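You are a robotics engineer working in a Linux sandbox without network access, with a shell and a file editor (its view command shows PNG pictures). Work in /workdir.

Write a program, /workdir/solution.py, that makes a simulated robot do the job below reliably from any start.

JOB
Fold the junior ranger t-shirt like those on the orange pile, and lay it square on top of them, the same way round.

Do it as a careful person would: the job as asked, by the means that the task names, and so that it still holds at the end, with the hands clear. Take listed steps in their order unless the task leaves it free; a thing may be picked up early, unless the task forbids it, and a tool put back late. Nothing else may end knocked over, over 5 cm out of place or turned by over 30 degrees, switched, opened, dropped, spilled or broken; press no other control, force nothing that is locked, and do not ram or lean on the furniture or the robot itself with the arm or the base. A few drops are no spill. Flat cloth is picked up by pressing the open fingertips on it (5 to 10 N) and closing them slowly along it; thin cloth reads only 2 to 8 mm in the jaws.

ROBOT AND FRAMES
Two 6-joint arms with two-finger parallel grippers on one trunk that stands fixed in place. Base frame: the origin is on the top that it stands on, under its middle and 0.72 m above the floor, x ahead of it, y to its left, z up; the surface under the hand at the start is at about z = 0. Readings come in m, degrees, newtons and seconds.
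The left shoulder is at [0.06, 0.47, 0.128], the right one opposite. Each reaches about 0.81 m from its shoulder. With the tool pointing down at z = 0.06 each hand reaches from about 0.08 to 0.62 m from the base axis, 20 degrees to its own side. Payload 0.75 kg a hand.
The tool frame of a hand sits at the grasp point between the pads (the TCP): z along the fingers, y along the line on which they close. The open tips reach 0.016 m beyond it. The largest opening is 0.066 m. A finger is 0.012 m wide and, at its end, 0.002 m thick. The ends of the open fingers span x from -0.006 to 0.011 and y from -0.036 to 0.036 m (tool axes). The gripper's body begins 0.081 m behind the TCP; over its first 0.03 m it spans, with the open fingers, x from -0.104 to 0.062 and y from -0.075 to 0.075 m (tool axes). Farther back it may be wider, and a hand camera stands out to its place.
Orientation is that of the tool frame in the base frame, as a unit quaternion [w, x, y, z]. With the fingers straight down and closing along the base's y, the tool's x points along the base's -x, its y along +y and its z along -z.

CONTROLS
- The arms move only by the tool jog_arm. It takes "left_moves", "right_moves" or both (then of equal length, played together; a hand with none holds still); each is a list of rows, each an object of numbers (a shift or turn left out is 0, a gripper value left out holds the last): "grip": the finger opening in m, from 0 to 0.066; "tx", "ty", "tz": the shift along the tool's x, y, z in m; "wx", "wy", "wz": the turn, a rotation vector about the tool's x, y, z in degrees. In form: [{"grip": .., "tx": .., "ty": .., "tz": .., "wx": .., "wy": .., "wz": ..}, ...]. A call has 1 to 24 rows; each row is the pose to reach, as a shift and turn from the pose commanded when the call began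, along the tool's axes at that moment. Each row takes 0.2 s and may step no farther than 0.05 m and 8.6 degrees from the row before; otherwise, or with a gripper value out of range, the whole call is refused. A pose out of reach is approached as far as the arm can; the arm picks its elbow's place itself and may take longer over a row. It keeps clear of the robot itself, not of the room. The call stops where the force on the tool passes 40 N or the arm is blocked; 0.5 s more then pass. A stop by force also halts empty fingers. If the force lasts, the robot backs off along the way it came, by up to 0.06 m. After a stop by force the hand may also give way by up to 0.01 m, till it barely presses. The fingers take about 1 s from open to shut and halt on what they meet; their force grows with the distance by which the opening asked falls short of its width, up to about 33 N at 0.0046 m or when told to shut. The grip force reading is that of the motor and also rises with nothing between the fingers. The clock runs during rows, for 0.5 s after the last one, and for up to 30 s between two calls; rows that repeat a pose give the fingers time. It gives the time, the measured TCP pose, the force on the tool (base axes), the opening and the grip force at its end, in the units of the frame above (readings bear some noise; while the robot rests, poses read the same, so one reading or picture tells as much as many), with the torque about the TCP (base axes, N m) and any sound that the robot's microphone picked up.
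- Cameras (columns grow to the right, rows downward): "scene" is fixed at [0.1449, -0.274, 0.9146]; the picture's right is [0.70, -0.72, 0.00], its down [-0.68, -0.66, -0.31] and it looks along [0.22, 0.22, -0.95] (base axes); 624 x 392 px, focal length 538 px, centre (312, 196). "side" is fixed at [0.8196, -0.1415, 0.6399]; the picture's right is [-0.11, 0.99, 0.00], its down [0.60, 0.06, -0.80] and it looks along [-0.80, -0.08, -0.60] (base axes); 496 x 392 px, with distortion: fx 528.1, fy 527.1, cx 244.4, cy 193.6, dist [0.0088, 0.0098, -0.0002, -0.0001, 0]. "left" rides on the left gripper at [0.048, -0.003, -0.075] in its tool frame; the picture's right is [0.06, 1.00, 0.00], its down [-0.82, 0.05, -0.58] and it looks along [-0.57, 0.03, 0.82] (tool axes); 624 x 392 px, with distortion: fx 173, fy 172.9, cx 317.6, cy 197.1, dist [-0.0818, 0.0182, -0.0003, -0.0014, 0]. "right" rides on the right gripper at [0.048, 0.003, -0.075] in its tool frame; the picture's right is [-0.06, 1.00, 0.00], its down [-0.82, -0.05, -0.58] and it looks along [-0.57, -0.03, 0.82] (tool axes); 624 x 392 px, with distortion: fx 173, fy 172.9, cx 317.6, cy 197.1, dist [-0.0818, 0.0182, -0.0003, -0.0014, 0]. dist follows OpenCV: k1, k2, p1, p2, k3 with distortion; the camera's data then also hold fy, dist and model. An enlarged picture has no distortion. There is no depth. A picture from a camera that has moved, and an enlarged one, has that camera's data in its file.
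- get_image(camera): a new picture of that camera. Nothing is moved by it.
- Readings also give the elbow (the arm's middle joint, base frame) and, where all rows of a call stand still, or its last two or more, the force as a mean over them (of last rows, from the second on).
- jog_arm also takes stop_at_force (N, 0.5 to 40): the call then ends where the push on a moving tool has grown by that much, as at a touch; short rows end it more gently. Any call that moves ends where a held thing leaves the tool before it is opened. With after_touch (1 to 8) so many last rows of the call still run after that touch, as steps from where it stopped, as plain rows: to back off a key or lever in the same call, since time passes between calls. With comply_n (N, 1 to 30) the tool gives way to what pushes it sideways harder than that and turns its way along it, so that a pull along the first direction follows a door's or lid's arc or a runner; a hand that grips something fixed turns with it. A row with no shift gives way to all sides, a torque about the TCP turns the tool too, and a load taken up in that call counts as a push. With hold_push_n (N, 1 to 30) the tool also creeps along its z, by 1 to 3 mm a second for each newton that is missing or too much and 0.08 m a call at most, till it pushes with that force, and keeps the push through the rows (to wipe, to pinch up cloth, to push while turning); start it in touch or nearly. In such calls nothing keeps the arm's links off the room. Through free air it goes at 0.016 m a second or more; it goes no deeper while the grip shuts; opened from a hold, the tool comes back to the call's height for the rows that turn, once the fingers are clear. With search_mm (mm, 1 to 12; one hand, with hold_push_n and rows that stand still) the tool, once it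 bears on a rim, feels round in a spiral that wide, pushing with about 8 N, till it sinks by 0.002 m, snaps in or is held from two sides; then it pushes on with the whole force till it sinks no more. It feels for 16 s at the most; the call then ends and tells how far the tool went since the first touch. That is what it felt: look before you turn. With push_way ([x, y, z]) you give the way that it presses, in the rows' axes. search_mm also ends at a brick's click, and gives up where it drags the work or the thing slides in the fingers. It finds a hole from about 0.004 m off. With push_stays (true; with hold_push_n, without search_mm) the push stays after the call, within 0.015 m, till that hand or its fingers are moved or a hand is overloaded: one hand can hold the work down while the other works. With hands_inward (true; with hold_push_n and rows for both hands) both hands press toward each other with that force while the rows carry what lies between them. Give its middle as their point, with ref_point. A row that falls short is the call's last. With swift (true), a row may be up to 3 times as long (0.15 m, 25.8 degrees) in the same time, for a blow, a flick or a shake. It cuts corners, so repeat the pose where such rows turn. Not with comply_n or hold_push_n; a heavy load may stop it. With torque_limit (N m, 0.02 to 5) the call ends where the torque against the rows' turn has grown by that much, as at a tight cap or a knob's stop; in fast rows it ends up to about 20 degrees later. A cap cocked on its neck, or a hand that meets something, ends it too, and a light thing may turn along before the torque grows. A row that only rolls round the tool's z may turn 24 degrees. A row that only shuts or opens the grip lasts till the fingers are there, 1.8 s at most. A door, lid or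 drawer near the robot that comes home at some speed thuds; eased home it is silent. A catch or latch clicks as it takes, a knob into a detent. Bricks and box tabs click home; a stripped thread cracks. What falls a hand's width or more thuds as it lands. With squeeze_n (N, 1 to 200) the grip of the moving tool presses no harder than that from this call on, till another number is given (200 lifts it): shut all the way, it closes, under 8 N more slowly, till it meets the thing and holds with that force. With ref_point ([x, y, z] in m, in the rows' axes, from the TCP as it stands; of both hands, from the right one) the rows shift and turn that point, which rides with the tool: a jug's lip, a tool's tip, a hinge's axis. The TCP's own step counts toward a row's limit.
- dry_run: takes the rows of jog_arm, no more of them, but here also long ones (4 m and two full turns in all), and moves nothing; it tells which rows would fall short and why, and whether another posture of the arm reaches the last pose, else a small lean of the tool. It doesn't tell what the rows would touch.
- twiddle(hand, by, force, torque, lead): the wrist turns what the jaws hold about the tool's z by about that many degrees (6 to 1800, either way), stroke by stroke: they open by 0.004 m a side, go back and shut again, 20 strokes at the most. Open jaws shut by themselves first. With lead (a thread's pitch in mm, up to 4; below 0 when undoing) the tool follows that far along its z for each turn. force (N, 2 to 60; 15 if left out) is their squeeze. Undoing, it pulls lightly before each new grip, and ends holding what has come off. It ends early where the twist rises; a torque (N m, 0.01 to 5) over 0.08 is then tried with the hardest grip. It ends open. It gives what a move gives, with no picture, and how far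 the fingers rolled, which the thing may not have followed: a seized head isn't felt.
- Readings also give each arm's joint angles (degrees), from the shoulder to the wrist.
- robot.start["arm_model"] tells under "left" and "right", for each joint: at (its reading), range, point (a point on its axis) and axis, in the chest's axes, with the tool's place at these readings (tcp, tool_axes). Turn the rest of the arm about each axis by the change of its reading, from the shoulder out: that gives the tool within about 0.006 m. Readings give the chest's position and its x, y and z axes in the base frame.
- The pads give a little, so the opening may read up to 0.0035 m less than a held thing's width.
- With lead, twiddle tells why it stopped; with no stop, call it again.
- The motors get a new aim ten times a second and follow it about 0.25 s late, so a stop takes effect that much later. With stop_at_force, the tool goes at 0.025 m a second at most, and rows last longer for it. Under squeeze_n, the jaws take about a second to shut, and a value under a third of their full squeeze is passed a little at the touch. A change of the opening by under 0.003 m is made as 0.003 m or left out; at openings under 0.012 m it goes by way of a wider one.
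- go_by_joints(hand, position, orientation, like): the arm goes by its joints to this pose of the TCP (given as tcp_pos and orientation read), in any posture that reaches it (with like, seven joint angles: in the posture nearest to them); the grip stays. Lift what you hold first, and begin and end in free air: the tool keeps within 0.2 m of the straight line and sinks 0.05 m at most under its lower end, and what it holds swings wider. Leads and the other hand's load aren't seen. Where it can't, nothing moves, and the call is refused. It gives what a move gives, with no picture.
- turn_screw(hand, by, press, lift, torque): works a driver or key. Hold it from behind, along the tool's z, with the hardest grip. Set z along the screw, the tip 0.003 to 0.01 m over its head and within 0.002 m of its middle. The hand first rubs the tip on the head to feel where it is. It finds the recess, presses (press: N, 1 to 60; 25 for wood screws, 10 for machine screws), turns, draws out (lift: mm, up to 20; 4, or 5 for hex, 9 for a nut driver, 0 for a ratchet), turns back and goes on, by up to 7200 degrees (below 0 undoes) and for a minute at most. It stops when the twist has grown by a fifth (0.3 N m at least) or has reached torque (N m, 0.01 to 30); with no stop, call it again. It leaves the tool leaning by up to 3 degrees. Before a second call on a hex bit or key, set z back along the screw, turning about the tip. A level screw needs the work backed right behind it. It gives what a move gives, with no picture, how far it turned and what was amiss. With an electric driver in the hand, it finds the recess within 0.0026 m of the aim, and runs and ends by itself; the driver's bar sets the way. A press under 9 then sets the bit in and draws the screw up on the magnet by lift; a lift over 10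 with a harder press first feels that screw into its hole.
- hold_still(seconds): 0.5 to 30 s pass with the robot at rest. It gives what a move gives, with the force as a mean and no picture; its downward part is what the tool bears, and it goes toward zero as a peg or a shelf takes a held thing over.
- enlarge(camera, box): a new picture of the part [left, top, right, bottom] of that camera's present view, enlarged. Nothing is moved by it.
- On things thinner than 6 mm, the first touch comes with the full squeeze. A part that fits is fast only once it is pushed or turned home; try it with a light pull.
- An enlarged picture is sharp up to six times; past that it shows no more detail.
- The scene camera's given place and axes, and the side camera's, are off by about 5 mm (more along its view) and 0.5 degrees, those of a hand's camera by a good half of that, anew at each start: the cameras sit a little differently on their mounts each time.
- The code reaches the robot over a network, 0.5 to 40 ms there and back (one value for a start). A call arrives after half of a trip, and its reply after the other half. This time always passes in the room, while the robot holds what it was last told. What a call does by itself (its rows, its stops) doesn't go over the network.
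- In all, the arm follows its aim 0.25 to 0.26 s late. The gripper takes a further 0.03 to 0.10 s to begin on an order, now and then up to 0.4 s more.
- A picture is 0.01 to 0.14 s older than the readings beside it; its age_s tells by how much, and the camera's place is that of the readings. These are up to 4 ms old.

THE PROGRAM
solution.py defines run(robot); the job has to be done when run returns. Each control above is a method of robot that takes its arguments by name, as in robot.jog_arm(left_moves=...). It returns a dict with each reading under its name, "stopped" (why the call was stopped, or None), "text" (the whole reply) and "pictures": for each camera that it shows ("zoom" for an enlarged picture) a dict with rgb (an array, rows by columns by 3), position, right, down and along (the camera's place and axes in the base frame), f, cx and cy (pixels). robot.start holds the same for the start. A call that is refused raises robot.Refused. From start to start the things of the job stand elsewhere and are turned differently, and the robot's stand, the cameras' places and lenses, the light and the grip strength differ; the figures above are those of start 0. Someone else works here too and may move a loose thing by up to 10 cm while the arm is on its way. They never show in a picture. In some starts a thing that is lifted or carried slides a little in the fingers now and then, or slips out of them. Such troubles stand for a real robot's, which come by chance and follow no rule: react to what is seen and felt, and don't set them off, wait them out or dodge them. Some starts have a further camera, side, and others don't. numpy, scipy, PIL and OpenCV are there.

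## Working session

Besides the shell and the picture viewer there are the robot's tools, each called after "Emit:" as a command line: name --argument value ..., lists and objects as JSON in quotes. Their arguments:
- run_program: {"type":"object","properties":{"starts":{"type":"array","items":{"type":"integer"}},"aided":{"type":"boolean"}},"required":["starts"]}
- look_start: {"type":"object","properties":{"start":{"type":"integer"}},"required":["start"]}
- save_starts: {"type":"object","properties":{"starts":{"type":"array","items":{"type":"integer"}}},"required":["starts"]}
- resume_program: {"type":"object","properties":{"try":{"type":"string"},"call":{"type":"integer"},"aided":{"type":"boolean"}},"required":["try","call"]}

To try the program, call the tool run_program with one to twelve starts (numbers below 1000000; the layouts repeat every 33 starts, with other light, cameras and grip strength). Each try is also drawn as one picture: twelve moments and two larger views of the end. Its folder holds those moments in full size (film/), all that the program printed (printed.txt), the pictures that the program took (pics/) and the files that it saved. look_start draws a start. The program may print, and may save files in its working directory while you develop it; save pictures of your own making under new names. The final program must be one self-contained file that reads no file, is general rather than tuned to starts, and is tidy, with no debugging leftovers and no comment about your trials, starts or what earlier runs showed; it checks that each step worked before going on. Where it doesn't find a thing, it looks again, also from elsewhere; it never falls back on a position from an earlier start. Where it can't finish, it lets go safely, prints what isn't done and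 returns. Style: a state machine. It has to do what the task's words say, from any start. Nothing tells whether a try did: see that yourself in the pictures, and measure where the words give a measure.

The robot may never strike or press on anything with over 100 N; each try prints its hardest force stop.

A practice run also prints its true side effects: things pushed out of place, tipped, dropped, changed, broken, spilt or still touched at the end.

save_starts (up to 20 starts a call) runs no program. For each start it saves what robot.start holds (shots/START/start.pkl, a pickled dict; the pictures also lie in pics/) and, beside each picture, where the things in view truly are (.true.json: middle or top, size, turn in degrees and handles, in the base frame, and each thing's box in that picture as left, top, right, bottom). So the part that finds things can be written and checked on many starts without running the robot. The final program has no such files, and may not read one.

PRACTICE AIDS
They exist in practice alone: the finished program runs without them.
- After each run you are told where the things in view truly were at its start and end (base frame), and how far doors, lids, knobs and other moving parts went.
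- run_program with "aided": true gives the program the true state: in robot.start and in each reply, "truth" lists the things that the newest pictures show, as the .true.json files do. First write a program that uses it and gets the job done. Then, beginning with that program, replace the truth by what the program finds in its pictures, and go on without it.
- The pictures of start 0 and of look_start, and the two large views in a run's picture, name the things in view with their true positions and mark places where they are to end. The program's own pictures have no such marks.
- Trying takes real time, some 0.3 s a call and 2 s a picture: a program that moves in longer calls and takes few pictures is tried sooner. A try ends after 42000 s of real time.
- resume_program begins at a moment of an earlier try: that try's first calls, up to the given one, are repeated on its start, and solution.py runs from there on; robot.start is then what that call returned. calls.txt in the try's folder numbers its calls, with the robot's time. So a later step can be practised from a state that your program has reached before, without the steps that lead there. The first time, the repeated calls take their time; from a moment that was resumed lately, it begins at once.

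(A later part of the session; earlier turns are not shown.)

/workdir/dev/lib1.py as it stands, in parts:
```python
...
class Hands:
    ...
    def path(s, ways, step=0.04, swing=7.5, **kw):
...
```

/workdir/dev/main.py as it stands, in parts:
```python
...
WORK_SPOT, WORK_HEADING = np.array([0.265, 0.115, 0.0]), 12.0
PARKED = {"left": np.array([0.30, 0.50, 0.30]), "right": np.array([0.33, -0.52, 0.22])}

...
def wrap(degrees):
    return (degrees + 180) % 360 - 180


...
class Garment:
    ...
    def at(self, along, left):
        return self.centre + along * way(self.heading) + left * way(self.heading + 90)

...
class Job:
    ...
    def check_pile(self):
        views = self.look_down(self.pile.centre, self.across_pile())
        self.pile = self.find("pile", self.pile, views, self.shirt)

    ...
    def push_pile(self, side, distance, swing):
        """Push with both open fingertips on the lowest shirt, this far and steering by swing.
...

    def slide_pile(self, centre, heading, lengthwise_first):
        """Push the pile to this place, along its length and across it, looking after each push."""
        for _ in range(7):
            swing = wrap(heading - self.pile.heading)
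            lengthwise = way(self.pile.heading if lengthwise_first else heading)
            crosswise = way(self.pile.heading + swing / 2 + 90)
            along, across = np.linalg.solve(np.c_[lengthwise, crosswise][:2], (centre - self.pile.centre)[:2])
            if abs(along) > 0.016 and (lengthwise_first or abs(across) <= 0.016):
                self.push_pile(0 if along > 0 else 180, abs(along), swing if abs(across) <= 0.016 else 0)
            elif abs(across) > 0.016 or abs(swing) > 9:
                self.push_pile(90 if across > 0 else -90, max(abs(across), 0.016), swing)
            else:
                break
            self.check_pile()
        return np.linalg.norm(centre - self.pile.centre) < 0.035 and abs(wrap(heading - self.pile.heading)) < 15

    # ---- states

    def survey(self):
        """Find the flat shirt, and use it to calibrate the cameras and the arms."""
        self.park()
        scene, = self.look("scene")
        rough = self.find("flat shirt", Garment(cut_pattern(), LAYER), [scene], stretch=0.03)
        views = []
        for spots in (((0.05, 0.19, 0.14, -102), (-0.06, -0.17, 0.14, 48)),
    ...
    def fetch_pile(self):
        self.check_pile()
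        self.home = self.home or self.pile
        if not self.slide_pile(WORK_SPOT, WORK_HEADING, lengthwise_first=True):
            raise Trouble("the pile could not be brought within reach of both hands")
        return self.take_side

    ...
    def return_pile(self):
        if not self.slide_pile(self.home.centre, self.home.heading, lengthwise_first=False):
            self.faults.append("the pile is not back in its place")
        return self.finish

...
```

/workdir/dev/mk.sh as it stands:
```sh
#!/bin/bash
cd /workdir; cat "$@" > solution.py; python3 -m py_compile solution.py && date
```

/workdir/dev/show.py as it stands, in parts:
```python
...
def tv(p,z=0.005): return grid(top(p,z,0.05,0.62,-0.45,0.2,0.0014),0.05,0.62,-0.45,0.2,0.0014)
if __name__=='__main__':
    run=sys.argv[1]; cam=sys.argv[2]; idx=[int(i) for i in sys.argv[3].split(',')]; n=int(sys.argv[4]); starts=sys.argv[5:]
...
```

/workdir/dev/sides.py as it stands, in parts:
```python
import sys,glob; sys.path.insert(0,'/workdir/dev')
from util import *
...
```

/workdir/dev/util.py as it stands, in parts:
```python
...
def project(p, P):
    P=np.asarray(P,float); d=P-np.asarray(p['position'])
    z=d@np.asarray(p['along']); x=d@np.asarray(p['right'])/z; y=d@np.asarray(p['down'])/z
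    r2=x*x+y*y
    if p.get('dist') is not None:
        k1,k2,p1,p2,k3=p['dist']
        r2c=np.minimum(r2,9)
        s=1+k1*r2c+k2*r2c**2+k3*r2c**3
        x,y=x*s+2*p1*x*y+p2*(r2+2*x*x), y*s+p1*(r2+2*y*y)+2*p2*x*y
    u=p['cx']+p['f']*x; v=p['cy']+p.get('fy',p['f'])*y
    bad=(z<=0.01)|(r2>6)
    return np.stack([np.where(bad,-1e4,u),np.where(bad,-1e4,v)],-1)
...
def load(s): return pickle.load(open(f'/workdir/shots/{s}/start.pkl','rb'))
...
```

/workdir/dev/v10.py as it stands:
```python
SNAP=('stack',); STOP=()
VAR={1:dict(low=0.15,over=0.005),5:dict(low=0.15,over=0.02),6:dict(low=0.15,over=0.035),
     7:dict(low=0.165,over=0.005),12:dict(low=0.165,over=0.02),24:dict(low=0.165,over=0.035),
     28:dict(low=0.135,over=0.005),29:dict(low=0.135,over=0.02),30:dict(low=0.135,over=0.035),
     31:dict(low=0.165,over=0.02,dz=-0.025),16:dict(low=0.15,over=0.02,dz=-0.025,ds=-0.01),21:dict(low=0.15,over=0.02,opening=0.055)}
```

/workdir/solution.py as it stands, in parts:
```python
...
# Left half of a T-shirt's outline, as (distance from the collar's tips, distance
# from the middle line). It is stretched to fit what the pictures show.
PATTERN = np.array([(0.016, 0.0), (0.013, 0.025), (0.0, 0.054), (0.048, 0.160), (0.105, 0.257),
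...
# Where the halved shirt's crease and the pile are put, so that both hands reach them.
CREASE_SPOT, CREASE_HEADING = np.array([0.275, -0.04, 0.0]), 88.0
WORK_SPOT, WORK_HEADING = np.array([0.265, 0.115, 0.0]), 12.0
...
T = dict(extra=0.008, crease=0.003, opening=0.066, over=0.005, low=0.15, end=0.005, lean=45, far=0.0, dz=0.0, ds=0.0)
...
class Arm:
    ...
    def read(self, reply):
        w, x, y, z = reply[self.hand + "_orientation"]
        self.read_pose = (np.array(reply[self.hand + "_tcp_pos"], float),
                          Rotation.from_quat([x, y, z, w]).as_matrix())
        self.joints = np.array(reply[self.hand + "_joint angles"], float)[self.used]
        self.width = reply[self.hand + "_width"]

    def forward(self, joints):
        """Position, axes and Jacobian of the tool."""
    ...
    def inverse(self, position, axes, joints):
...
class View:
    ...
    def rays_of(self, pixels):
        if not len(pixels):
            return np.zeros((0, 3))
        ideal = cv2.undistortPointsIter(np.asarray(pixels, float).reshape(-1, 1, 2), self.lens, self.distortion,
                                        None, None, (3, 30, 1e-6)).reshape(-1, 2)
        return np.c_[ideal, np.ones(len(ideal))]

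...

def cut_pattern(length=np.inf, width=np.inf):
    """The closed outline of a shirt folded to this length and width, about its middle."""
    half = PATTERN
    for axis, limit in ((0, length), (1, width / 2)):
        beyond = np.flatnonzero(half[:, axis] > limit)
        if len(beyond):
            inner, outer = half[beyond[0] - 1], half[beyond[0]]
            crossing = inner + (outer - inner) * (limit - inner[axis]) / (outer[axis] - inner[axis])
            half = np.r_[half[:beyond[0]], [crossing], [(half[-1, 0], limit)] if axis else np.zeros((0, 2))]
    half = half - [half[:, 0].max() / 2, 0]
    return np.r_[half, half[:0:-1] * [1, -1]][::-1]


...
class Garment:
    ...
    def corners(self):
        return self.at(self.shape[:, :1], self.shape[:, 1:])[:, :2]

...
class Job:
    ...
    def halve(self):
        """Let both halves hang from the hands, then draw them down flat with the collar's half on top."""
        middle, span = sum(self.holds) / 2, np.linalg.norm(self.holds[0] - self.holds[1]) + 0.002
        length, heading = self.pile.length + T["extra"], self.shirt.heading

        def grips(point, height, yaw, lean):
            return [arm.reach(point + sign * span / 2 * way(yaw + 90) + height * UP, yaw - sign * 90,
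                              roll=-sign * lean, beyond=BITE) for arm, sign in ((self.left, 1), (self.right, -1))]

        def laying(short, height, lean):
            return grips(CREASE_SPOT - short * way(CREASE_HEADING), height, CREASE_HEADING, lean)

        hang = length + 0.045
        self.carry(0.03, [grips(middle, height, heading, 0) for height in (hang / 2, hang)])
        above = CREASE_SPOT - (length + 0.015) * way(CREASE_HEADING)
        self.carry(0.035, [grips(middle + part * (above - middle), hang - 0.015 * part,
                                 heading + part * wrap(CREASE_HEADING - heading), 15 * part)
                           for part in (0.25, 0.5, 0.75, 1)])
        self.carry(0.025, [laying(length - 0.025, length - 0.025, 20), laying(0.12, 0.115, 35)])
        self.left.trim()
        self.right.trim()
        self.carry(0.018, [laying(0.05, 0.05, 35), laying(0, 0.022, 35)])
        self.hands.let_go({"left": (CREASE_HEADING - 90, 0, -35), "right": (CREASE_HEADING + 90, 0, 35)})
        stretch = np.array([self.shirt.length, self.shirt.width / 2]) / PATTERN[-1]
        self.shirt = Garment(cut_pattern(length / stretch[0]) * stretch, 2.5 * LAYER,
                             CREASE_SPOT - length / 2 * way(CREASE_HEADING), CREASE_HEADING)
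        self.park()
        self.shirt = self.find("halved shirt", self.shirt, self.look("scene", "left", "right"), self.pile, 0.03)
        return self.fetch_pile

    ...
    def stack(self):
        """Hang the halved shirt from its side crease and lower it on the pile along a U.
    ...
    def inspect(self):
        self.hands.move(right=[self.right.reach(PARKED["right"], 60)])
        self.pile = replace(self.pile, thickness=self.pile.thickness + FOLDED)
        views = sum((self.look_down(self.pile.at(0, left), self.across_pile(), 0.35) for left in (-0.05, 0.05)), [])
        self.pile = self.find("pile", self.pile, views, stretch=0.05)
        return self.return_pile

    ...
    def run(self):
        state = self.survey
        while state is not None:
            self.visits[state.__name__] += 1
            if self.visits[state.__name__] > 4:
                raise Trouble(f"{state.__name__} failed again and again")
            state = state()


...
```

```bash
cd /workdir; cat > dev/fake.py <<'E'
import sys,os; sys.path.insert(0,'/workdir/dev')
from util import load, project
import numpy as np, cv2
from scipy.spatial.transform import Rotation as Rot
class Fake:
    class Refused(Exception): pass
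    def __init__(s,n,G):
        s.G=G; s.start=load(n); s.a={h:G['Arm'](s.start,h) for h in ('left','right')}; s.st=dict(s.start); s.t=0; s.trace=[]
        s.mount={}
        for h,a in s.a.items():
            p=s.start['pictures'][h]; s.mount[h]=(a.told[1].T@(np.array(p['position'])-a.told[0]),{k:a.told[1].T@np.array(p[k]) for k in('right','down','along')})
        Ga,cut,way=G['Garment'],G['cut_pattern'],G['way']; px,py,pa=G['PILE'][n%33]
        s.pile=Ga(cut(0.222,0.172),0.042,np.array([px,py,0]),pa); s.flat=Ga(cut(),0.004,np.array([0.4905,-0.053,0])-0.224*way(12),12); s.shirt=s.flat; s.shut=0
    def jog_arm(s,hold_push_n=None,**kw):
        n=0; G=s.G
        for h,a in s.a.items():
            rows=kw.get(h+'_moves')
            if not rows: continue
            p0,R0=a.told; pp,RR=p0,R0; n=len(rows); assert n<=24
            for r in rows:
                p=p0+R0@[r['tx'],r['ty'],r['tz']]; R=R0@Rot.from_rotvec([r['wx'],r['wy'],r['wz']],degrees=True).as_matrix()
                assert np.linalg.norm(p-pp)<=0.05 and np.degrees(Rot.from_matrix(RR.T@R).magnitude())<=8.6,(p,pp)
                pp,RR=p,R; q0=a.joints; a.joints=a.inverse(p,R,a.joints); x,Q,_=a.forward(a.joints); miss=np.linalg.norm(x-p)+0.1*Rot.from_matrix(Q.T@R).magnitude()
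                s.trace.append((s.t,h,p,R,a.joints.copy(),miss,np.abs(a.joints-q0).max(),G['_S']['state']))
                if 'grip' in r: a.width=max(r['grip'],0.007)
            if hold_push_n and a.width>0.01: p=p+R[:,2]*0.012
            a.told=p,R; q=np.zeros(7); q[a.used]=a.joints; x=Rot.from_matrix(R).as_quat()
            s.st.update({h+'_tcp_pos':p,h+'_orientation':[x[3],*x[:3]],h+'_joint angles':q,h+'_width':a.width})
        st=G['_S']['state']
        if st=='halve': s.shirt=G['Garment'](G['cut_pattern'](0.23),0.01,G['CREASE_SPOT']-0.115*G['way'](88),88)
        if st=='stack' and s.shirt is not None: s.shirt=None; s.pile=G['replace'](s.pile,thickness=0.063)
        s.t+=0.2*n+0.5; s.st.update(clock=s.t,stopped=None); return dict(s.st)
    def get_image(s,camera):
        if camera=='side': return {}
        G=s.G; job=G['_S']['job']
        if G['_S']['state'] in('fetch_pile','return_pile') and job.pile is not None and job.home is not None: s.pile=G['replace'](s.pile,centre=job.pile.centre,heading=job.pile.heading)
        p=dict(s.start['pictures'][camera])
        if camera in s.a:
            x,R=s.a[camera].told; p['position']=x+R@s.mount[camera][0]
            for k,v in s.mount[camera][1].items(): p[k]=R@v
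        im=np.full((392,624,3),(170,165,155),np.uint8)
        v=G['View'].__new__(G['View']); v.lens=np.array([[p['f'],0,p['cx']-.5],[0,p.get('fy',p['f']),p['cy']-.5],[0,0,1]]); v.distortion=np.asarray(p.get('dist',np.zeros(5)),float)
        if camera not in s.__dict__: s.__dict__[camera]=v.rays_of(np.stack(np.meshgrid(np.arange(624),np.arange(392)),-1).reshape(-1,2))
        A=np.stack([p['right'],p['down'],p['along']],1)
        for g in (s.shirt,s.pile):
            if g is None: continue
            m=np.zeros((1400,1600),np.uint8); cv2.fillPoly(m,[np.round((g.corners()+[0.4,0.8])[:,::-1]*1000).astype(np.int32)],1)
            for z in {min(0.005,g.thickness/2),g.thickness/2,max(g.thickness-0.006,g.thickness/2)}:
                P=(G['land']((np.array(p['position']),A),s.__dict__[camera],z)+[0.4,0.8])*1000
                im[cv2.remap(m,P[:,::-1].reshape(392,624,2).astype(np.float32),None,cv2.INTER_NEAREST)>0]=(160,80,35)
        if camera in s.a: im[250:]=20
        p['rgb']=im; return {'pictures':{camera:p}}
def one(n):
    G={'__name__':'sol'}; import types; m=types.ModuleType('sol'); sys.modules['sol']=m; G=m.__dict__; exec(open('/workdir/solution.py').read(),G)
    os.makedirs(f'/tmp/fake/{n}',exist_ok=True); os.chdir(f'/tmp/fake/{n}')
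    open('log.txt','w'); f=Fake(n,G); G['run'](f); L=open('log.txt').read()
    o=f'{n} t {f.t:.0f} last {G["_S"]["state"]} pushes {L.count("PUSH")} jump {max(t[6] for t in f.trace):.0f}'; seen=set()
    for t in f.trace:
        c=np.array([[x,y,z] for x in (-0.104,0.062) for y in (-0.075,0.075) for z in (-0.081,-0.111)])@t[3].T+t[2]
        if (t[5]>0.003 or t[6]>25 or c[:,2].min()<0.02) and (t[0],t[1]) not in seen: seen.add((t[0],t[1])); o+=f'\n    {t[7]} {t[0]:.1f} {t[1]} {t[2].round(3)} {t[4].round()} miss {t[5]:.3f} jump {t[6]:.0f} low {c[:,2].min():.3f}'
    return o
if __name__=='__main__':
    from multiprocessing import Pool
    cv2.setNumThreads(1)
    with Pool(4) as P: print('\n'.join(P.map(one,list(map(int,sys.argv[1:])),1)))
E
nproc; time python3 dev/fake.py 1; grep -v "^\[" /tmp/fake/1/log.txt | head -70
```

```text
2
1 t 125 last finish pushes 4 jump 28
    survey 0.0 left [0.348 0.06  0.215] [ 55.  31.  48.  -0. 100.  48.] miss 0.000 jump 28 low 0.294
    measure_pile 9.0 left [0.411 0.078 0.162] [  48.   36.   48.    1.   95. -109.] miss 0.000 jump 27 low 0.241
1 {'low': 0.15, 'over': 0.005}
STATE survey
  LOC [0] c[ 0.271 -0.1  ] h12.0 L0.449 W0.333 t0.004 sup1.00 sh0.99 0.4s []
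  LOC [0, 1, 2, 3, 4] c[ 0.271 -0.099] h12.0 L0.449 W0.333 t0.004 sup1.00 sh1.00 0.2s []
STATE measure_pile
  LOC [5, 6] c[0.283 0.332] h22.0 L0.223 W0.173 t0.042 sup1.00 sh0.98 0.3s []
  LOC [7, 8, 5] c[0.284 0.332] h22.5 L0.235 W0.176 t0.021 sup1.00 sh0.78 0.3s []
  LOC [7, 8, 5] c[0.283 0.332] h22.0 L0.223 W0.173 t0.042 sup1.00 sh0.99 0.3s []
  LOC [7, 8, 5] c[0.282 0.333] h21.6 L0.211 W0.170 t0.063 sup1.01 sh0.78 0.3s []
  LOC [7, 8, 5] c[0.281 0.334] h22.0 L0.198 W0.169 t0.084 sup0.99 sh0.63 0.3s []
  LOC [7, 8, 5] c[0.28  0.337] h22.1 L0.186 W0.163 t0.105 sup0.98 sh0.64 0.3s []
STATE take_middle
  LOC [9, 10, 11] c[ 0.271 -0.099] h12.0 L0.449 W0.333 t0.004 sup1.00 sh1.00 0.2s []
STATE halve
  LOC [12, 13, 14] c[ 0.271 -0.155] h88.0 L0.231 W0.332 t0.010 sup1.00 sh0.99 0.2s []
STATE fetch_pile
  LOC [15] c[0.283 0.332] h22.0 L0.223 W0.173 t0.042 sup1.00 sh1.00 0.2s []
  PUSH [180.      0.081   0.   ]
  expect c[0.208 0.302] h22.0 L0.223 W0.173 t0.042 sup1.00 sh1.00
  LOC [16] c[0.208 0.303] h22.1 L0.223 W0.173 t0.042 sup1.00 sh1.00 0.2s []
  PUSH [-90.      0.196 -10.054]
  expect c[0.265 0.115] h12.0 L0.223 W0.173 t0.042 sup1.00 sh1.00
  LOC [17] c[0.265 0.116] h12.0 L0.223 W0.172 t0.042 sup1.00 sh1.00 0.2s []
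STATE take_side
  LOC [18, 19] c[0.265 0.115] h11.9 L0.223 W0.172 t0.042 sup1.00 sh0.99 0.2s []
  LOC [18] c[ 0.271 -0.155] h88.0 L0.231 W0.333 t0.010 sup1.00 sh0.99 0.1s []
  LOC [20, 21, 22] c[ 0.271 -0.155] h88.0 L0.231 W0.333 t0.010 sup1.00 sh0.99 0.2s []
STATE stack
STATE inspect
  LOC [23, 24] c[0.265 0.116] h12.0 L0.223 W0.172 t0.063 sup1.00 sh1.00 0.2s []
STATE return_pile
  PUSH [90.     0.195 10.006]
  expect c[0.208 0.302] h22.0 L0.223 W0.172 t0.063 sup1.00 sh1.00
  LOC [25] c[0.208 0.302] h22.1 L0.223 W0.172 t0.063 sup1.00 sh1.00 0.2s []
  PUSH [ 0.     0.081 -0.086]
  expect c[0.283 0.333] h22.0 L0.223 W0.172 t0.063 sup1.00 sh1.00
  LOC [26] c[0.282 0.333] h22.2 L0.223 W0.172 t0.063 sup1.00 sh1.00 0.2s []
STATE finish
real	0m5.964s
user	0m8.136s
sys	0m0.324s
```

```bash
cd /workdir; time python3 dev/fake.py $(seq 0 32) | grep -vE "miss 0.000 jump (2.|3.) low 0.[12]"
```

```text
0 t 124 last finish pushes 4 jump 27
1 t 125 last finish pushes 4 jump 28
2 t 129 last finish pushes 4 jump 63
    return_pile 113.0 left [0.168 0.38  0.229] [100. -73. 143. -38.  89.  35.] miss 0.000 jump 60 low 0.231
    return_pile 116.5 left [0.088 0.405 0.041] [170.  18. 160. -21.  77. 175.] miss 0.007 jump 9 low 0.004
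    return_pile 117.8 left [0.09  0.404 0.04 ] [169.   9. 162. -21.  75. 175.] miss 0.003 jump 9 low 0.015
3 t 101 last finish pushes 2 jump 27
    fetch_pile 49.0 left [0.283 0.093 0.33 ] [ 60.  21.  40.  -3. 116. -19.] miss 0.000 jump 26 low 0.404
4 t 127 last finish pushes 4 jump 27
5 t 124 last finish pushes 4 jump 27
6 t 129 last finish pushes 4 jump 29
    return_pile 116.5 left [0.088 0.371 0.043] [157.  13. 158. -32.  77. 175.] miss 0.000 jump 8 low 0.012
7 t 128 last finish pushes 4 jump 27
8 t 127 last finish pushes 4 jump 27
9 t 125 last finish pushes 4 jump 28
10 t 124 last finish pushes 4 jump 27
11 t 123 last finish pushes 4 jump 27
12 t 131 last finish pushes 4 jump 27
    return_pile 119.5 left [0.093 0.371 0.022] [142.   6. 159. -32.  70. 171.] miss 0.000 jump 6 low 0.014
13 t 130 last finish pushes 4 jump 27
    return_pile 118.9 left [0.103 0.354 0.022] [134.   3. 158. -37.  68. 166.] miss 0.000 jump 5 low 0.020
14 t 101 last finish pushes 2 jump 27
    fetch_pile 49.0 left [0.277 0.094 0.33 ] [ 61.  20.  42.  -1. 115. -18.] miss 0.000 jump 25 low 0.406
15 t 101 last finish pushes 2 jump 27
    fetch_pile 49.2 left [0.282 0.093 0.33 ] [ 61.  21.  41.  -3. 115. -19.] miss 0.000 jump 26 low 0.405
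16 t 126 last finish pushes 4 jump 27
17 t 126 last finish pushes 4 jump 27
18 t 129 last finish pushes 4 jump 27
19 t 125 last finish pushes 4 jump 27
20 t 124 last finish pushes 4 jump 27
21 t 130 last finish pushes 4 jump 27
22 t 125 last finish pushes 4 jump 27
23 t 127 last finish pushes 4 jump 37
    return_pile 115.1 left [0.081 0.389 0.042] [162.  12. 158. -25.  78. 175.] miss 0.001 jump 8 low 0.014
    return_pile 116.4 left [0.084 0.389 0.03 ] [162.  18. 158. -26.  74. 175.] miss 0.005 jump 6 low -0.002
24 t 127 last finish pushes 4 jump 27
25 t 124 last finish pushes 4 jump 27
26 t 124 last finish pushes 4 jump 27
27 t 126 last finish pushes 4 jump 29
    return_pile 116.2 left [0.08  0.377 0.02 ] [154.  11. 158. -29.  70. 174.] miss 0.000 jump 6 low 0.006
28 t 125 last finish pushes 4 jump 27
29 t 132 last finish pushes 4 jump 35
    return_pile 119.0 left [0.104 0.356 0.021] [137.   7. 158. -38.  69. 170.] miss 0.000 jump 5 low 0.012
30 t 123 last finish pushes 4 jump 27
    fetch_pile 59.9 left [0.269 0.098 0.33 ] [ 62.  19.  44.  -2. 116. -17.] miss 0.000 jump 25 low 0.407
31 t 124 last finish pushes 4 jump 27
32 t 124 last finish pushes 4 jump 32
real	2m53.541s
user	5m36.015s
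sys	0m5.925s
```

```bash
cd /workdir; python3 - <<'E'
s=open('dev/main.py').read()
a=s.index('    def slide_pile('); b=s.index('    # ---- states')
s=s[:a]+'''    def next_push(self, centre, heading):
        """The (side, distance, swing) of the next push toward this place, or None once it is there."""
        pile = self.pile
        swing = wrap(heading - pile.heading)

        def split(lengthwise):
            ways = np.c_[way(lengthwise), way(pile.heading + swing / 2 + 90)]
            return np.linalg.solve(ways[:2], (centre - pile.centre)[:2])

        along, across = split(pile.heading)
        steer = swing if abs(across) < NEAR else 0
        if along < -NEAR:       # toward the robot, but not up against the left arm's foot
            steps = np.arange(0, -along, 0.002)
            clear = np.linalg.norm((pile.at(-steps[:, None], 0) - self.left.pivots[0])[:, :2], axis=1) > 0.26
            room = 0.002 * np.cumprod(clear).sum()
            if room > NEAR:
                return 180, room, steer
            across = split(heading)[1]
        elif along > NEAR:      # away from it: the hand has to fit between the trunk and that foot
            wrist = pile.at(-pile.length / 2 - 0.17, 0)
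            if abs(wrist[1] - LANE) < 0.06 or wrist[0] > 0.2:
                return 0, along, steer
            if along > 1.6 * NEAR:
                shift = LANE - pile.centre[1]
                return 90 * np.sign(shift), max(abs(shift), NEAR), wrap(-pile.heading)
        if abs(across) > NEAR or abs(swing) > 9:
            return 90 if across > 0 else -90, max(abs(across), NEAR), swing
        return None

    def slide_pile(self, centre, heading):
        """Push the pile to this place, looking after each push. Tells whether it got there."""
        for _ in range(8):
            push = self.next_push(centre, heading)
            if push is None:
                break
            self.push_pile(*push)
            self.check_pile()
        return np.linalg.norm(centre - self.pile.centre) < 0.04 and abs(wrap(heading - self.pile.heading)) < 15

'''+s[b:]
s=s.replace(', lengthwise_first=True','').replace(', lengthwise_first=False','')
s=s.replace('PARKED = {','''LANE = 0.205                # y at which the left hand fits behind the pile
NEAR = 0.018                # a pile this close to its goal is left there
PARKED = {''')
open('dev/main.py','w').write(s)
E
dev/mk.sh dev/main.py dev/ids.py dev/v10.py dev/h.py; time python3 dev/fake.py 1 2 5 9 12 16 21 23 24 28 29 30 31 32 | grep -vE "miss 0.000 jump (2.|3.) low 0.[1234]"; grep PUSH /tmp/fake/{21,31,30}/log.txt
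```

```text
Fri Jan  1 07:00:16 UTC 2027
1 t 134 last finish pushes 5 jump 28
2 t 144 last finish pushes 6 jump 28
5 t 133 last finish pushes 5 jump 27
9 t 134 last finish pushes 5 jump 28
12 t 145 last finish pushes 6 jump 27
16 t 144 last finish pushes 6 jump 27
21 t 146 last finish pushes 6 jump 27
23 t 131 last finish pushes 5 jump 27
24 t 134 last finish pushes 5 jump 27
28 t 101 last finish pushes 2 jump 27
29 t 146 last finish pushes 6 jump 35
30 t 132 last finish pushes 5 jump 27
31 t 133 last finish pushes 5 jump 27
32 t 133 last finish pushes 5 jump 32
/tmp/fake/21/log.txt:  PUSH [180.      0.088   0.   ]
/tmp/fake/21/log.txt:  PUSH [-90.      0.231   5.988]
/tmp/fake/21/log.txt:  PUSH [180.      0.066  -0.029]
/tmp/fake/21/log.txt:  PUSH [ 90.      0.09  -11.958]
/tmp/fake/21/log.txt:  PUSH [0.    0.134 0.   ]
/tmp/fake/21/log.txt:  PUSH [90.     0.162  6.044]
/tmp/fake/31/log.txt:  PUSH [180.      0.112   0.   ]
/tmp/fake/31/log.txt:  PUSH [-90.      0.086 -14.97 ]
/tmp/fake/31/log.txt:  PUSH [ 90.      0.09  -12.035]
/tmp/fake/31/log.txt:  PUSH [0.    0.092 0.   ]
/tmp/fake/31/log.txt:  PUSH [90.     0.043 26.545]
/tmp/fake/30/log.txt:  PUSH [-90.      0.075  25.956]
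/tmp/fake/30/log.txt:  PUSH [0.    0.021 0.   ]
/tmp/fake/30/log.txt:  PUSH [-90.      0.095  11.957]
/tmp/fake/30/log.txt:  PUSH [180.      0.036   0.   ]
/tmp/fake/30/log.txt:  PUSH [ 90.      0.171 -37.933]
real	1m19.190s
user	2m33.523s
sys	0m2.808s
```

Emit:
run_program --starts '[1,5,6,7,12,24,28,29,30,31,16,21]' --aided true

```text
start 1: the program ran to its end; ended at 90 s after 71 calls; force stops 1, the hardest at 61 N; side effects: none; picture: runs/010_start1/film.png
truly, at the start (base frame, m): orange t-shirt middle [0.264, -0.101, 0.002], its own corners (two of the hem, then the upper outer ends) [[0.525, -0.216, 0.002], [0.456, 0.11, 0.002], [0.099, 0.122, 0.003], [0.204, -0.372, 0.003]], the middle of its top edge [0.066, -0.143, 0.002], 100% lying open; folded orange t-shirt middle [0.283, 0.332, 0.031], turned 112.0 degrees; folded orange t-shirt middle [0.286, 0.329, 0.01], turned 110.0 degrees
truly, at the end (base frame, m): orange t-shirt middle [0.269, -0.129, 0.007], its own corners (two of the hem, then the upper outer ends) [[0.435, -0.22, 0.002], [0.107, -0.214, 0.005], [0.084, -0.127, 0.001], [0.456, -0.165, 0.001]], the middle of its top edge [0.263, -0.248, 0.002], 54% lying open; folded orange t-shirt middle [0.258, 0.321, 0.031], turned 115.0 degrees; folded orange t-shirt middle [0.26, 0.32, 0.01], turned 113.0 degrees
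FAIL fetch_pile Trouble('a move was stopped (stopped in row 3 (left hand): the force on the tool passed its limit at 61 N (the readings are from after the stop); the

start 5: the program ran to its end; ended at 146 s after 98 calls; force stops 0; side effects: none; picture: runs/010_start5/film.png
truly, at the start (base frame, m): orange t-shirt middle [0.264, -0.101, 0.002], its own corners (two of the hem, then the upper outer ends) [[0.525, -0.216, 0.002], [0.456, 0.11, 0.002], [0.099, 0.122, 0.003], [0.204, -0.372, 0.003]], the middle of its top edge [0.066, -0.143, 0.002], 100% lying open; folded orange t-shirt middle [0.327, 0.264, 0.031], turned 117.0 degrees; folded orange t-shirt middle [0.33, 0.265, 0.01], turned 115.0 degrees
truly, at the end (base frame, m): orange t-shirt middle [0.335, 0.252, 0.055], its own corners (two of the hem, then the upper outer ends) [[0.254, 0.202, 0.043], [0.238, 0.228, 0.043], [0.349, 0.217, 0.043], [0.295, 0.287, 0.06]], the middle of its top edge [0.233, 0.203, 0.044], 27% lying open; folded orange t-shirt middle [0.324, 0.26, 0.031], turned 115.0 degrees; folded orange t-shirt middle [0.321, 0.263, 0.01], turned 114.0 degrees

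start 6: the program ran to its end; ended at 166 s after 104 calls; force stops 0; side effects: none; picture: runs/010_start6/film.png
truly, at the start (base frame, m): orange t-shirt middle [0.264, -0.101, 0.002], its own corners (two of the hem, then the upper outer ends) [[0.525, -0.216, 0.002], [0.456, 0.11, 0.002], [0.099, 0.122, 0.003], [0.204, -0.372, 0.003]], the middle of its top edge [0.066, -0.143, 0.002], 100% lying open; folded orange t-shirt middle [0.347, 0.326, 0.031], turned 80.0 degrees; folded orange t-shirt middle [0.349, 0.327, 0.01], turned 78.0 degrees
truly, at the end (base frame, m): orange t-shirt middle [0.339, 0.313, 0.054], its own corners (two of the hem, then the upper outer ends) [[0.233, 0.29, 0.043], [0.244, 0.352, 0.043], [0.294, 0.283, 0.043], [0.334, 0.355, 0.053]], the middle of its top edge [0.228, 0.326, 0.045], 28% lying open; folded orange t-shirt middle [0.343, 0.324, 0.031], turned 78.0 degrees; folded orange t-shirt middle [0.34, 0.327, 0.01], turned 78.0 degrees

start 7: the program ran to its end; ended at 163 s after 104 calls; force stops 0; side effects: none; picture: runs/010_start7/film.png
truly, at the start (base frame, m): orange t-shirt middle [0.264, -0.101, 0.002], its own corners (two of the hem, then the upper outer ends) [[0.525, -0.216, 0.002], [0.456, 0.11, 0.002], [0.099, 0.122, 0.003], [0.204, -0.372, 0.003]], the middle of its top edge [0.066, -0.143, 0.002], 100% lying open; folded orange t-shirt middle [0.349, 0.336, 0.031], turned 86.0 degrees; folded orange t-shirt middle [0.351, 0.336, 0.01], turned 83.0 degrees
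truly, at the end (base frame, m): orange t-shirt middle [0.349, 0.316, 0.055], its own corners (two of the hem, then the upper outer ends) [[0.27, 0.309, 0.043], [0.258, 0.358, 0.043], [0.324, 0.289, 0.042], [0.325, 0.358, 0.051]], the middle of its top edge [0.234, 0.327, 0.043], 29% lying open; folded orange t-shirt middle [0.346, 0.328, 0.031], turned 85.0 degrees; folded orange t-shirt middle [0.343, 0.33, 0.01], turned 83.0 degrees

start 12: the program ran to its end; ended at 189 s after 116 calls; force stops 0; side effects: none; picture: runs/010_start12/film.png
truly, at the start (base frame, m): orange t-shirt middle [0.264, -0.101, 0.002], its own corners (two of the hem, then the upper outer ends) [[0.525, -0.216, 0.002], [0.456, 0.11, 0.002], [0.099, 0.122, 0.003], [0.204, -0.372, 0.003]], the middle of its top edge [0.066, -0.143, 0.002], 100% lying open; folded orange t-shirt middle [0.335, 0.38, 0.031], turned 92.0 degrees; folded orange t-shirt middle [0.336, 0.377, 0.01], turned 89.0 degrees
truly, at the end (base frame, m): orange t-shirt middle [0.351, 0.326, 0.035], its own corners (two of the hem, then the upper outer ends) [[0.247, 0.308, 0.047], [0.251, 0.421, 0.043], [0.353, 0.476, 0.001], [0.404, 0.339, 0.049]], the middle of its top edge [0.268, 0.273, 0.06], 34% lying open; folded orange t-shirt middle [0.349, 0.38, 0.031], turned 92.0 degrees; folded orange t-shirt middle [0.349, 0.379, 0.01], turned 92.0 degrees

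start 24: the program ran to its end; ended at 174 s after 110 calls; force stops 0; side effects: none; picture: runs/010_start24/film.png
truly, at the start (base frame, m): orange t-shirt middle [0.264, -0.101, 0.002], its own corners (two of the hem, then the upper outer ends) [[0.525, -0.216, 0.002], [0.456, 0.11, 0.002], [0.099, 0.122, 0.003], [0.204, -0.372, 0.003]], the middle of its top edge [0.066, -0.143, 0.002], 100% lying open; folded orange t-shirt middle [0.36, 0.348, 0.031], turned 68.0 degrees; folded orange t-shirt middle [0.362, 0.339, 0.01], turned 65.0 degrees
truly, at the end (base frame, m): orange t-shirt middle [0.364, 0.323, 0.055], its own corners (two of the hem, then the upper outer ends) [[0.271, 0.348, 0.043], [0.294, 0.381, 0.043], [0.332, 0.295, 0.043], [0.362, 0.374, 0.056]], the middle of its top edge [0.259, 0.367, 0.043], 28% lying open; folded orange t-shirt middle [0.36, 0.34, 0.031], turned 65.0 degrees; folded orange t-shirt middle [0.357, 0.334, 0.01], turned 65.0 degrees

start 28: the program ran to its end; ended at 158 s after 104 calls; force stops 0; side effects: none; picture: runs/010_start28/film.png
truly, at the start (base frame, m): orange t-shirt middle [0.264, -0.101, 0.002], its own corners (two of the hem, then the upper outer ends) [[0.525, -0.216, 0.002], [0.456, 0.11, 0.002], [0.099, 0.122, 0.003], [0.204, -0.372, 0.003]], the middle of its top edge [0.066, -0.143, 0.002], 100% lying open; folded orange t-shirt middle [0.24, 0.3, 0.031], turned 78.0 degrees; folded orange t-shirt middle [0.241, 0.3, 0.01], turned 76.0 degrees
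truly, at the end (base frame, m): orange t-shirt middle [0.237, 0.278, 0.057], its own corners (two of the hem, then the upper outer ends) [[0.137, 0.276, 0.043], [0.15, 0.322, 0.043], [0.219, 0.247, 0.043], [0.216, 0.327, 0.064]], the middle of its top edge [0.129, 0.311, 0.049], 27% lying open; folded orange t-shirt middle [0.243, 0.295, 0.031], turned 75.0 degrees; folded orange t-shirt middle [0.241, 0.297, 0.01], turned 75.0 degrees

start 29: the program ran to its end; ended at 161 s after 104 calls; force stops 0; side effects: none; picture: runs/010_start29/film.png
truly, at the start (base frame, m): orange t-shirt middle [0.264, -0.101, 0.002], its own corners (two of the hem, then the upper outer ends) [[0.525, -0.216, 0.002], [0.456, 0.11, 0.002], [0.099, 0.122, 0.003], [0.204, -0.372, 0.003]], the middle of its top edge [0.066, -0.143, 0.002], 100% lying open; folded orange t-shirt middle [0.383, 0.362, 0.031], turned 91.0 degrees; folded orange t-shirt middle [0.385, 0.359, 0.01], turned 88.0 degrees
truly, at the end (base frame, m): orange t-shirt middle [0.381, 0.344, 0.056], its own corners (two of the hem, then the upper outer ends) [[0.301, 0.334, 0.043], [0.283, 0.383, 0.043], [0.352, 0.324, 0.043], [0.368, 0.381, 0.066]], the middle of its top edge [0.267, 0.341, 0.042], 27% lying open; folded orange t-shirt middle [0.388, 0.359, 0.031], turned 87.0 degrees; folded orange t-shirt middle [0.383, 0.354, 0.01], turned 88.0 degrees

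start 30: the program ran to its end; ended at 149 s after 98 calls; force stops 0; side effects: none; picture: runs/010_start30/film.png
truly, at the start (base frame, m): orange t-shirt middle [0.264, -0.101, 0.002], its own corners (two of the hem, then the upper outer ends) [[0.525, -0.216, 0.002], [0.456, 0.11, 0.002], [0.099, 0.122, 0.003], [0.204, -0.372, 0.003]], the middle of its top edge [0.066, -0.143, 0.002], 100% lying open; folded orange t-shirt middle [0.251, 0.279, 0.031], turned 64.0 degrees; folded orange t-shirt middle [0.252, 0.271, 0.01], turned 61.0 degrees
truly, at the end (base frame, m): orange t-shirt middle [0.264, 0.251, 0.057], its own corners (two of the hem, then the upper outer ends) [[0.173, 0.275, 0.043], [0.189, 0.292, 0.043], [0.24, 0.237, 0.043], [0.256, 0.305, 0.054]], the middle of its top edge [0.171, 0.315, 0.043], 26% lying open; folded orange t-shirt middle [0.256, 0.271, 0.031], turned 61.0 degrees; folded orange t-shirt middle [0.256, 0.268, 0.01], turned 60.0 degrees

start 31: the program ran to its end; ended at 156 s after 98 calls; force stops 0; side effects: none; picture: runs/010_start31/film.png
truly, at the start (base frame, m): orange t-shirt middle [0.264, -0.101, 0.002], its own corners (two of the hem, then the upper outer ends) [[0.525, -0.216, 0.002], [0.456, 0.11, 0.002], [0.099, 0.122, 0.003], [0.204, -0.372, 0.003]], the middle of its top edge [0.066, -0.143, 0.002], 100% lying open; folded orange t-shirt middle [0.336, 0.246, 0.031], turned 117.0 degrees; folded orange t-shirt middle [0.34, 0.247, 0.01], turned 115.0 degrees
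truly, at the end (base frame, m): orange t-shirt middle [0.331, 0.226, 0.056], its own corners (two of the hem, then the upper outer ends) [[0.249, 0.179, 0.043], [0.219, 0.206, 0.036], [0.318, 0.188, 0.042], [0.3, 0.26, 0.054]], the middle of its top edge [0.24, 0.176, 0.055], 27% lying open; folded orange t-shirt middle [0.331, 0.241, 0.031], turned 113.0 degrees; folded orange t-shirt middle [0.328, 0.243, 0.01], turned 113.0 degrees

start 16: the program ran to its end; ended at 70 s after 45 calls; force stops 1, the hardest at 40 N; side effects: ranger pile was pushed out of place; picture: runs/010_start16/film.png
truly, at the start (base frame, m): orange t-shirt middle [0.264, -0.101, 0.002], its own corners (two of the hem, then the upper outer ends) [[0.525, -0.216, 0.002], [0.456, 0.11, 0.002], [0.099, 0.122, 0.003], [0.204, -0.372, 0.003]], the middle of its top edge [0.066, -0.143, 0.002], 100% lying open; folded orange t-shirt middle [0.338, 0.371, 0.031], turned 71.0 degrees; folded orange t-shirt middle [0.34, 0.365, 0.01], turned 68.0 degrees
truly, at the end (base frame, m): orange t-shirt middle [0.267, -0.116, 0.007], its own corners (two of the hem, then the upper outer ends) [[0.434, -0.205, 0.002], [0.106, -0.159, 0.002], [0.073, -0.086, 0.001], [0.476, -0.132, 0.003]], the middle of its top edge [0.272, -0.198, 0.015], 52% lying open; folded orange t-shirt middle [0.262, 0.145, 0.031], turned 101.0 degrees; folded orange t-shirt middle [0.258, 0.142, 0.01], turned 101.0 degrees
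FAIL fetch_pile Trouble('a move was stopped (stopped in row 23 (left hand): the force on the tool passed its limit at 40 N (the readings are from after the stop); the

start 21: the program ran to its end; ended at 157 s after 104 calls; force stops 0; side effects: none; picture: runs/010_start21/film.png
truly, at the start (base frame, m): orange t-shirt middle [0.264, -0.101, 0.002], its own corners (two of the hem, then the upper outer ends) [[0.525, -0.216, 0.002], [0.456, 0.11, 0.002], [0.099, 0.122, 0.003], [0.204, -0.372, 0.003]], the middle of its top edge [0.066, -0.143, 0.002], 100% lying open; folded orange t-shirt middle [0.38, 0.366, 0.031], turned 96.0 degrees; folded orange t-shirt middle [0.38, 0.359, 0.01], turned 94.0 degrees
truly, at the end (base frame, m): orange t-shirt middle [0.381, 0.35, 0.056], its own corners (two of the hem, then the upper outer ends) [[0.288, 0.326, 0.043], [0.286, 0.346, 0.043], [0.366, 0.299, 0.043], [0.355, 0.395, 0.056]], the middle of its top edge [0.272, 0.342, 0.045], 27% lying open; folded orange t-shirt middle [0.378, 0.364, 0.031], turned 94.0 degrees; folded orange t-shirt middle [0.374, 0.357, 0.01], turned 94.0 degrees
```

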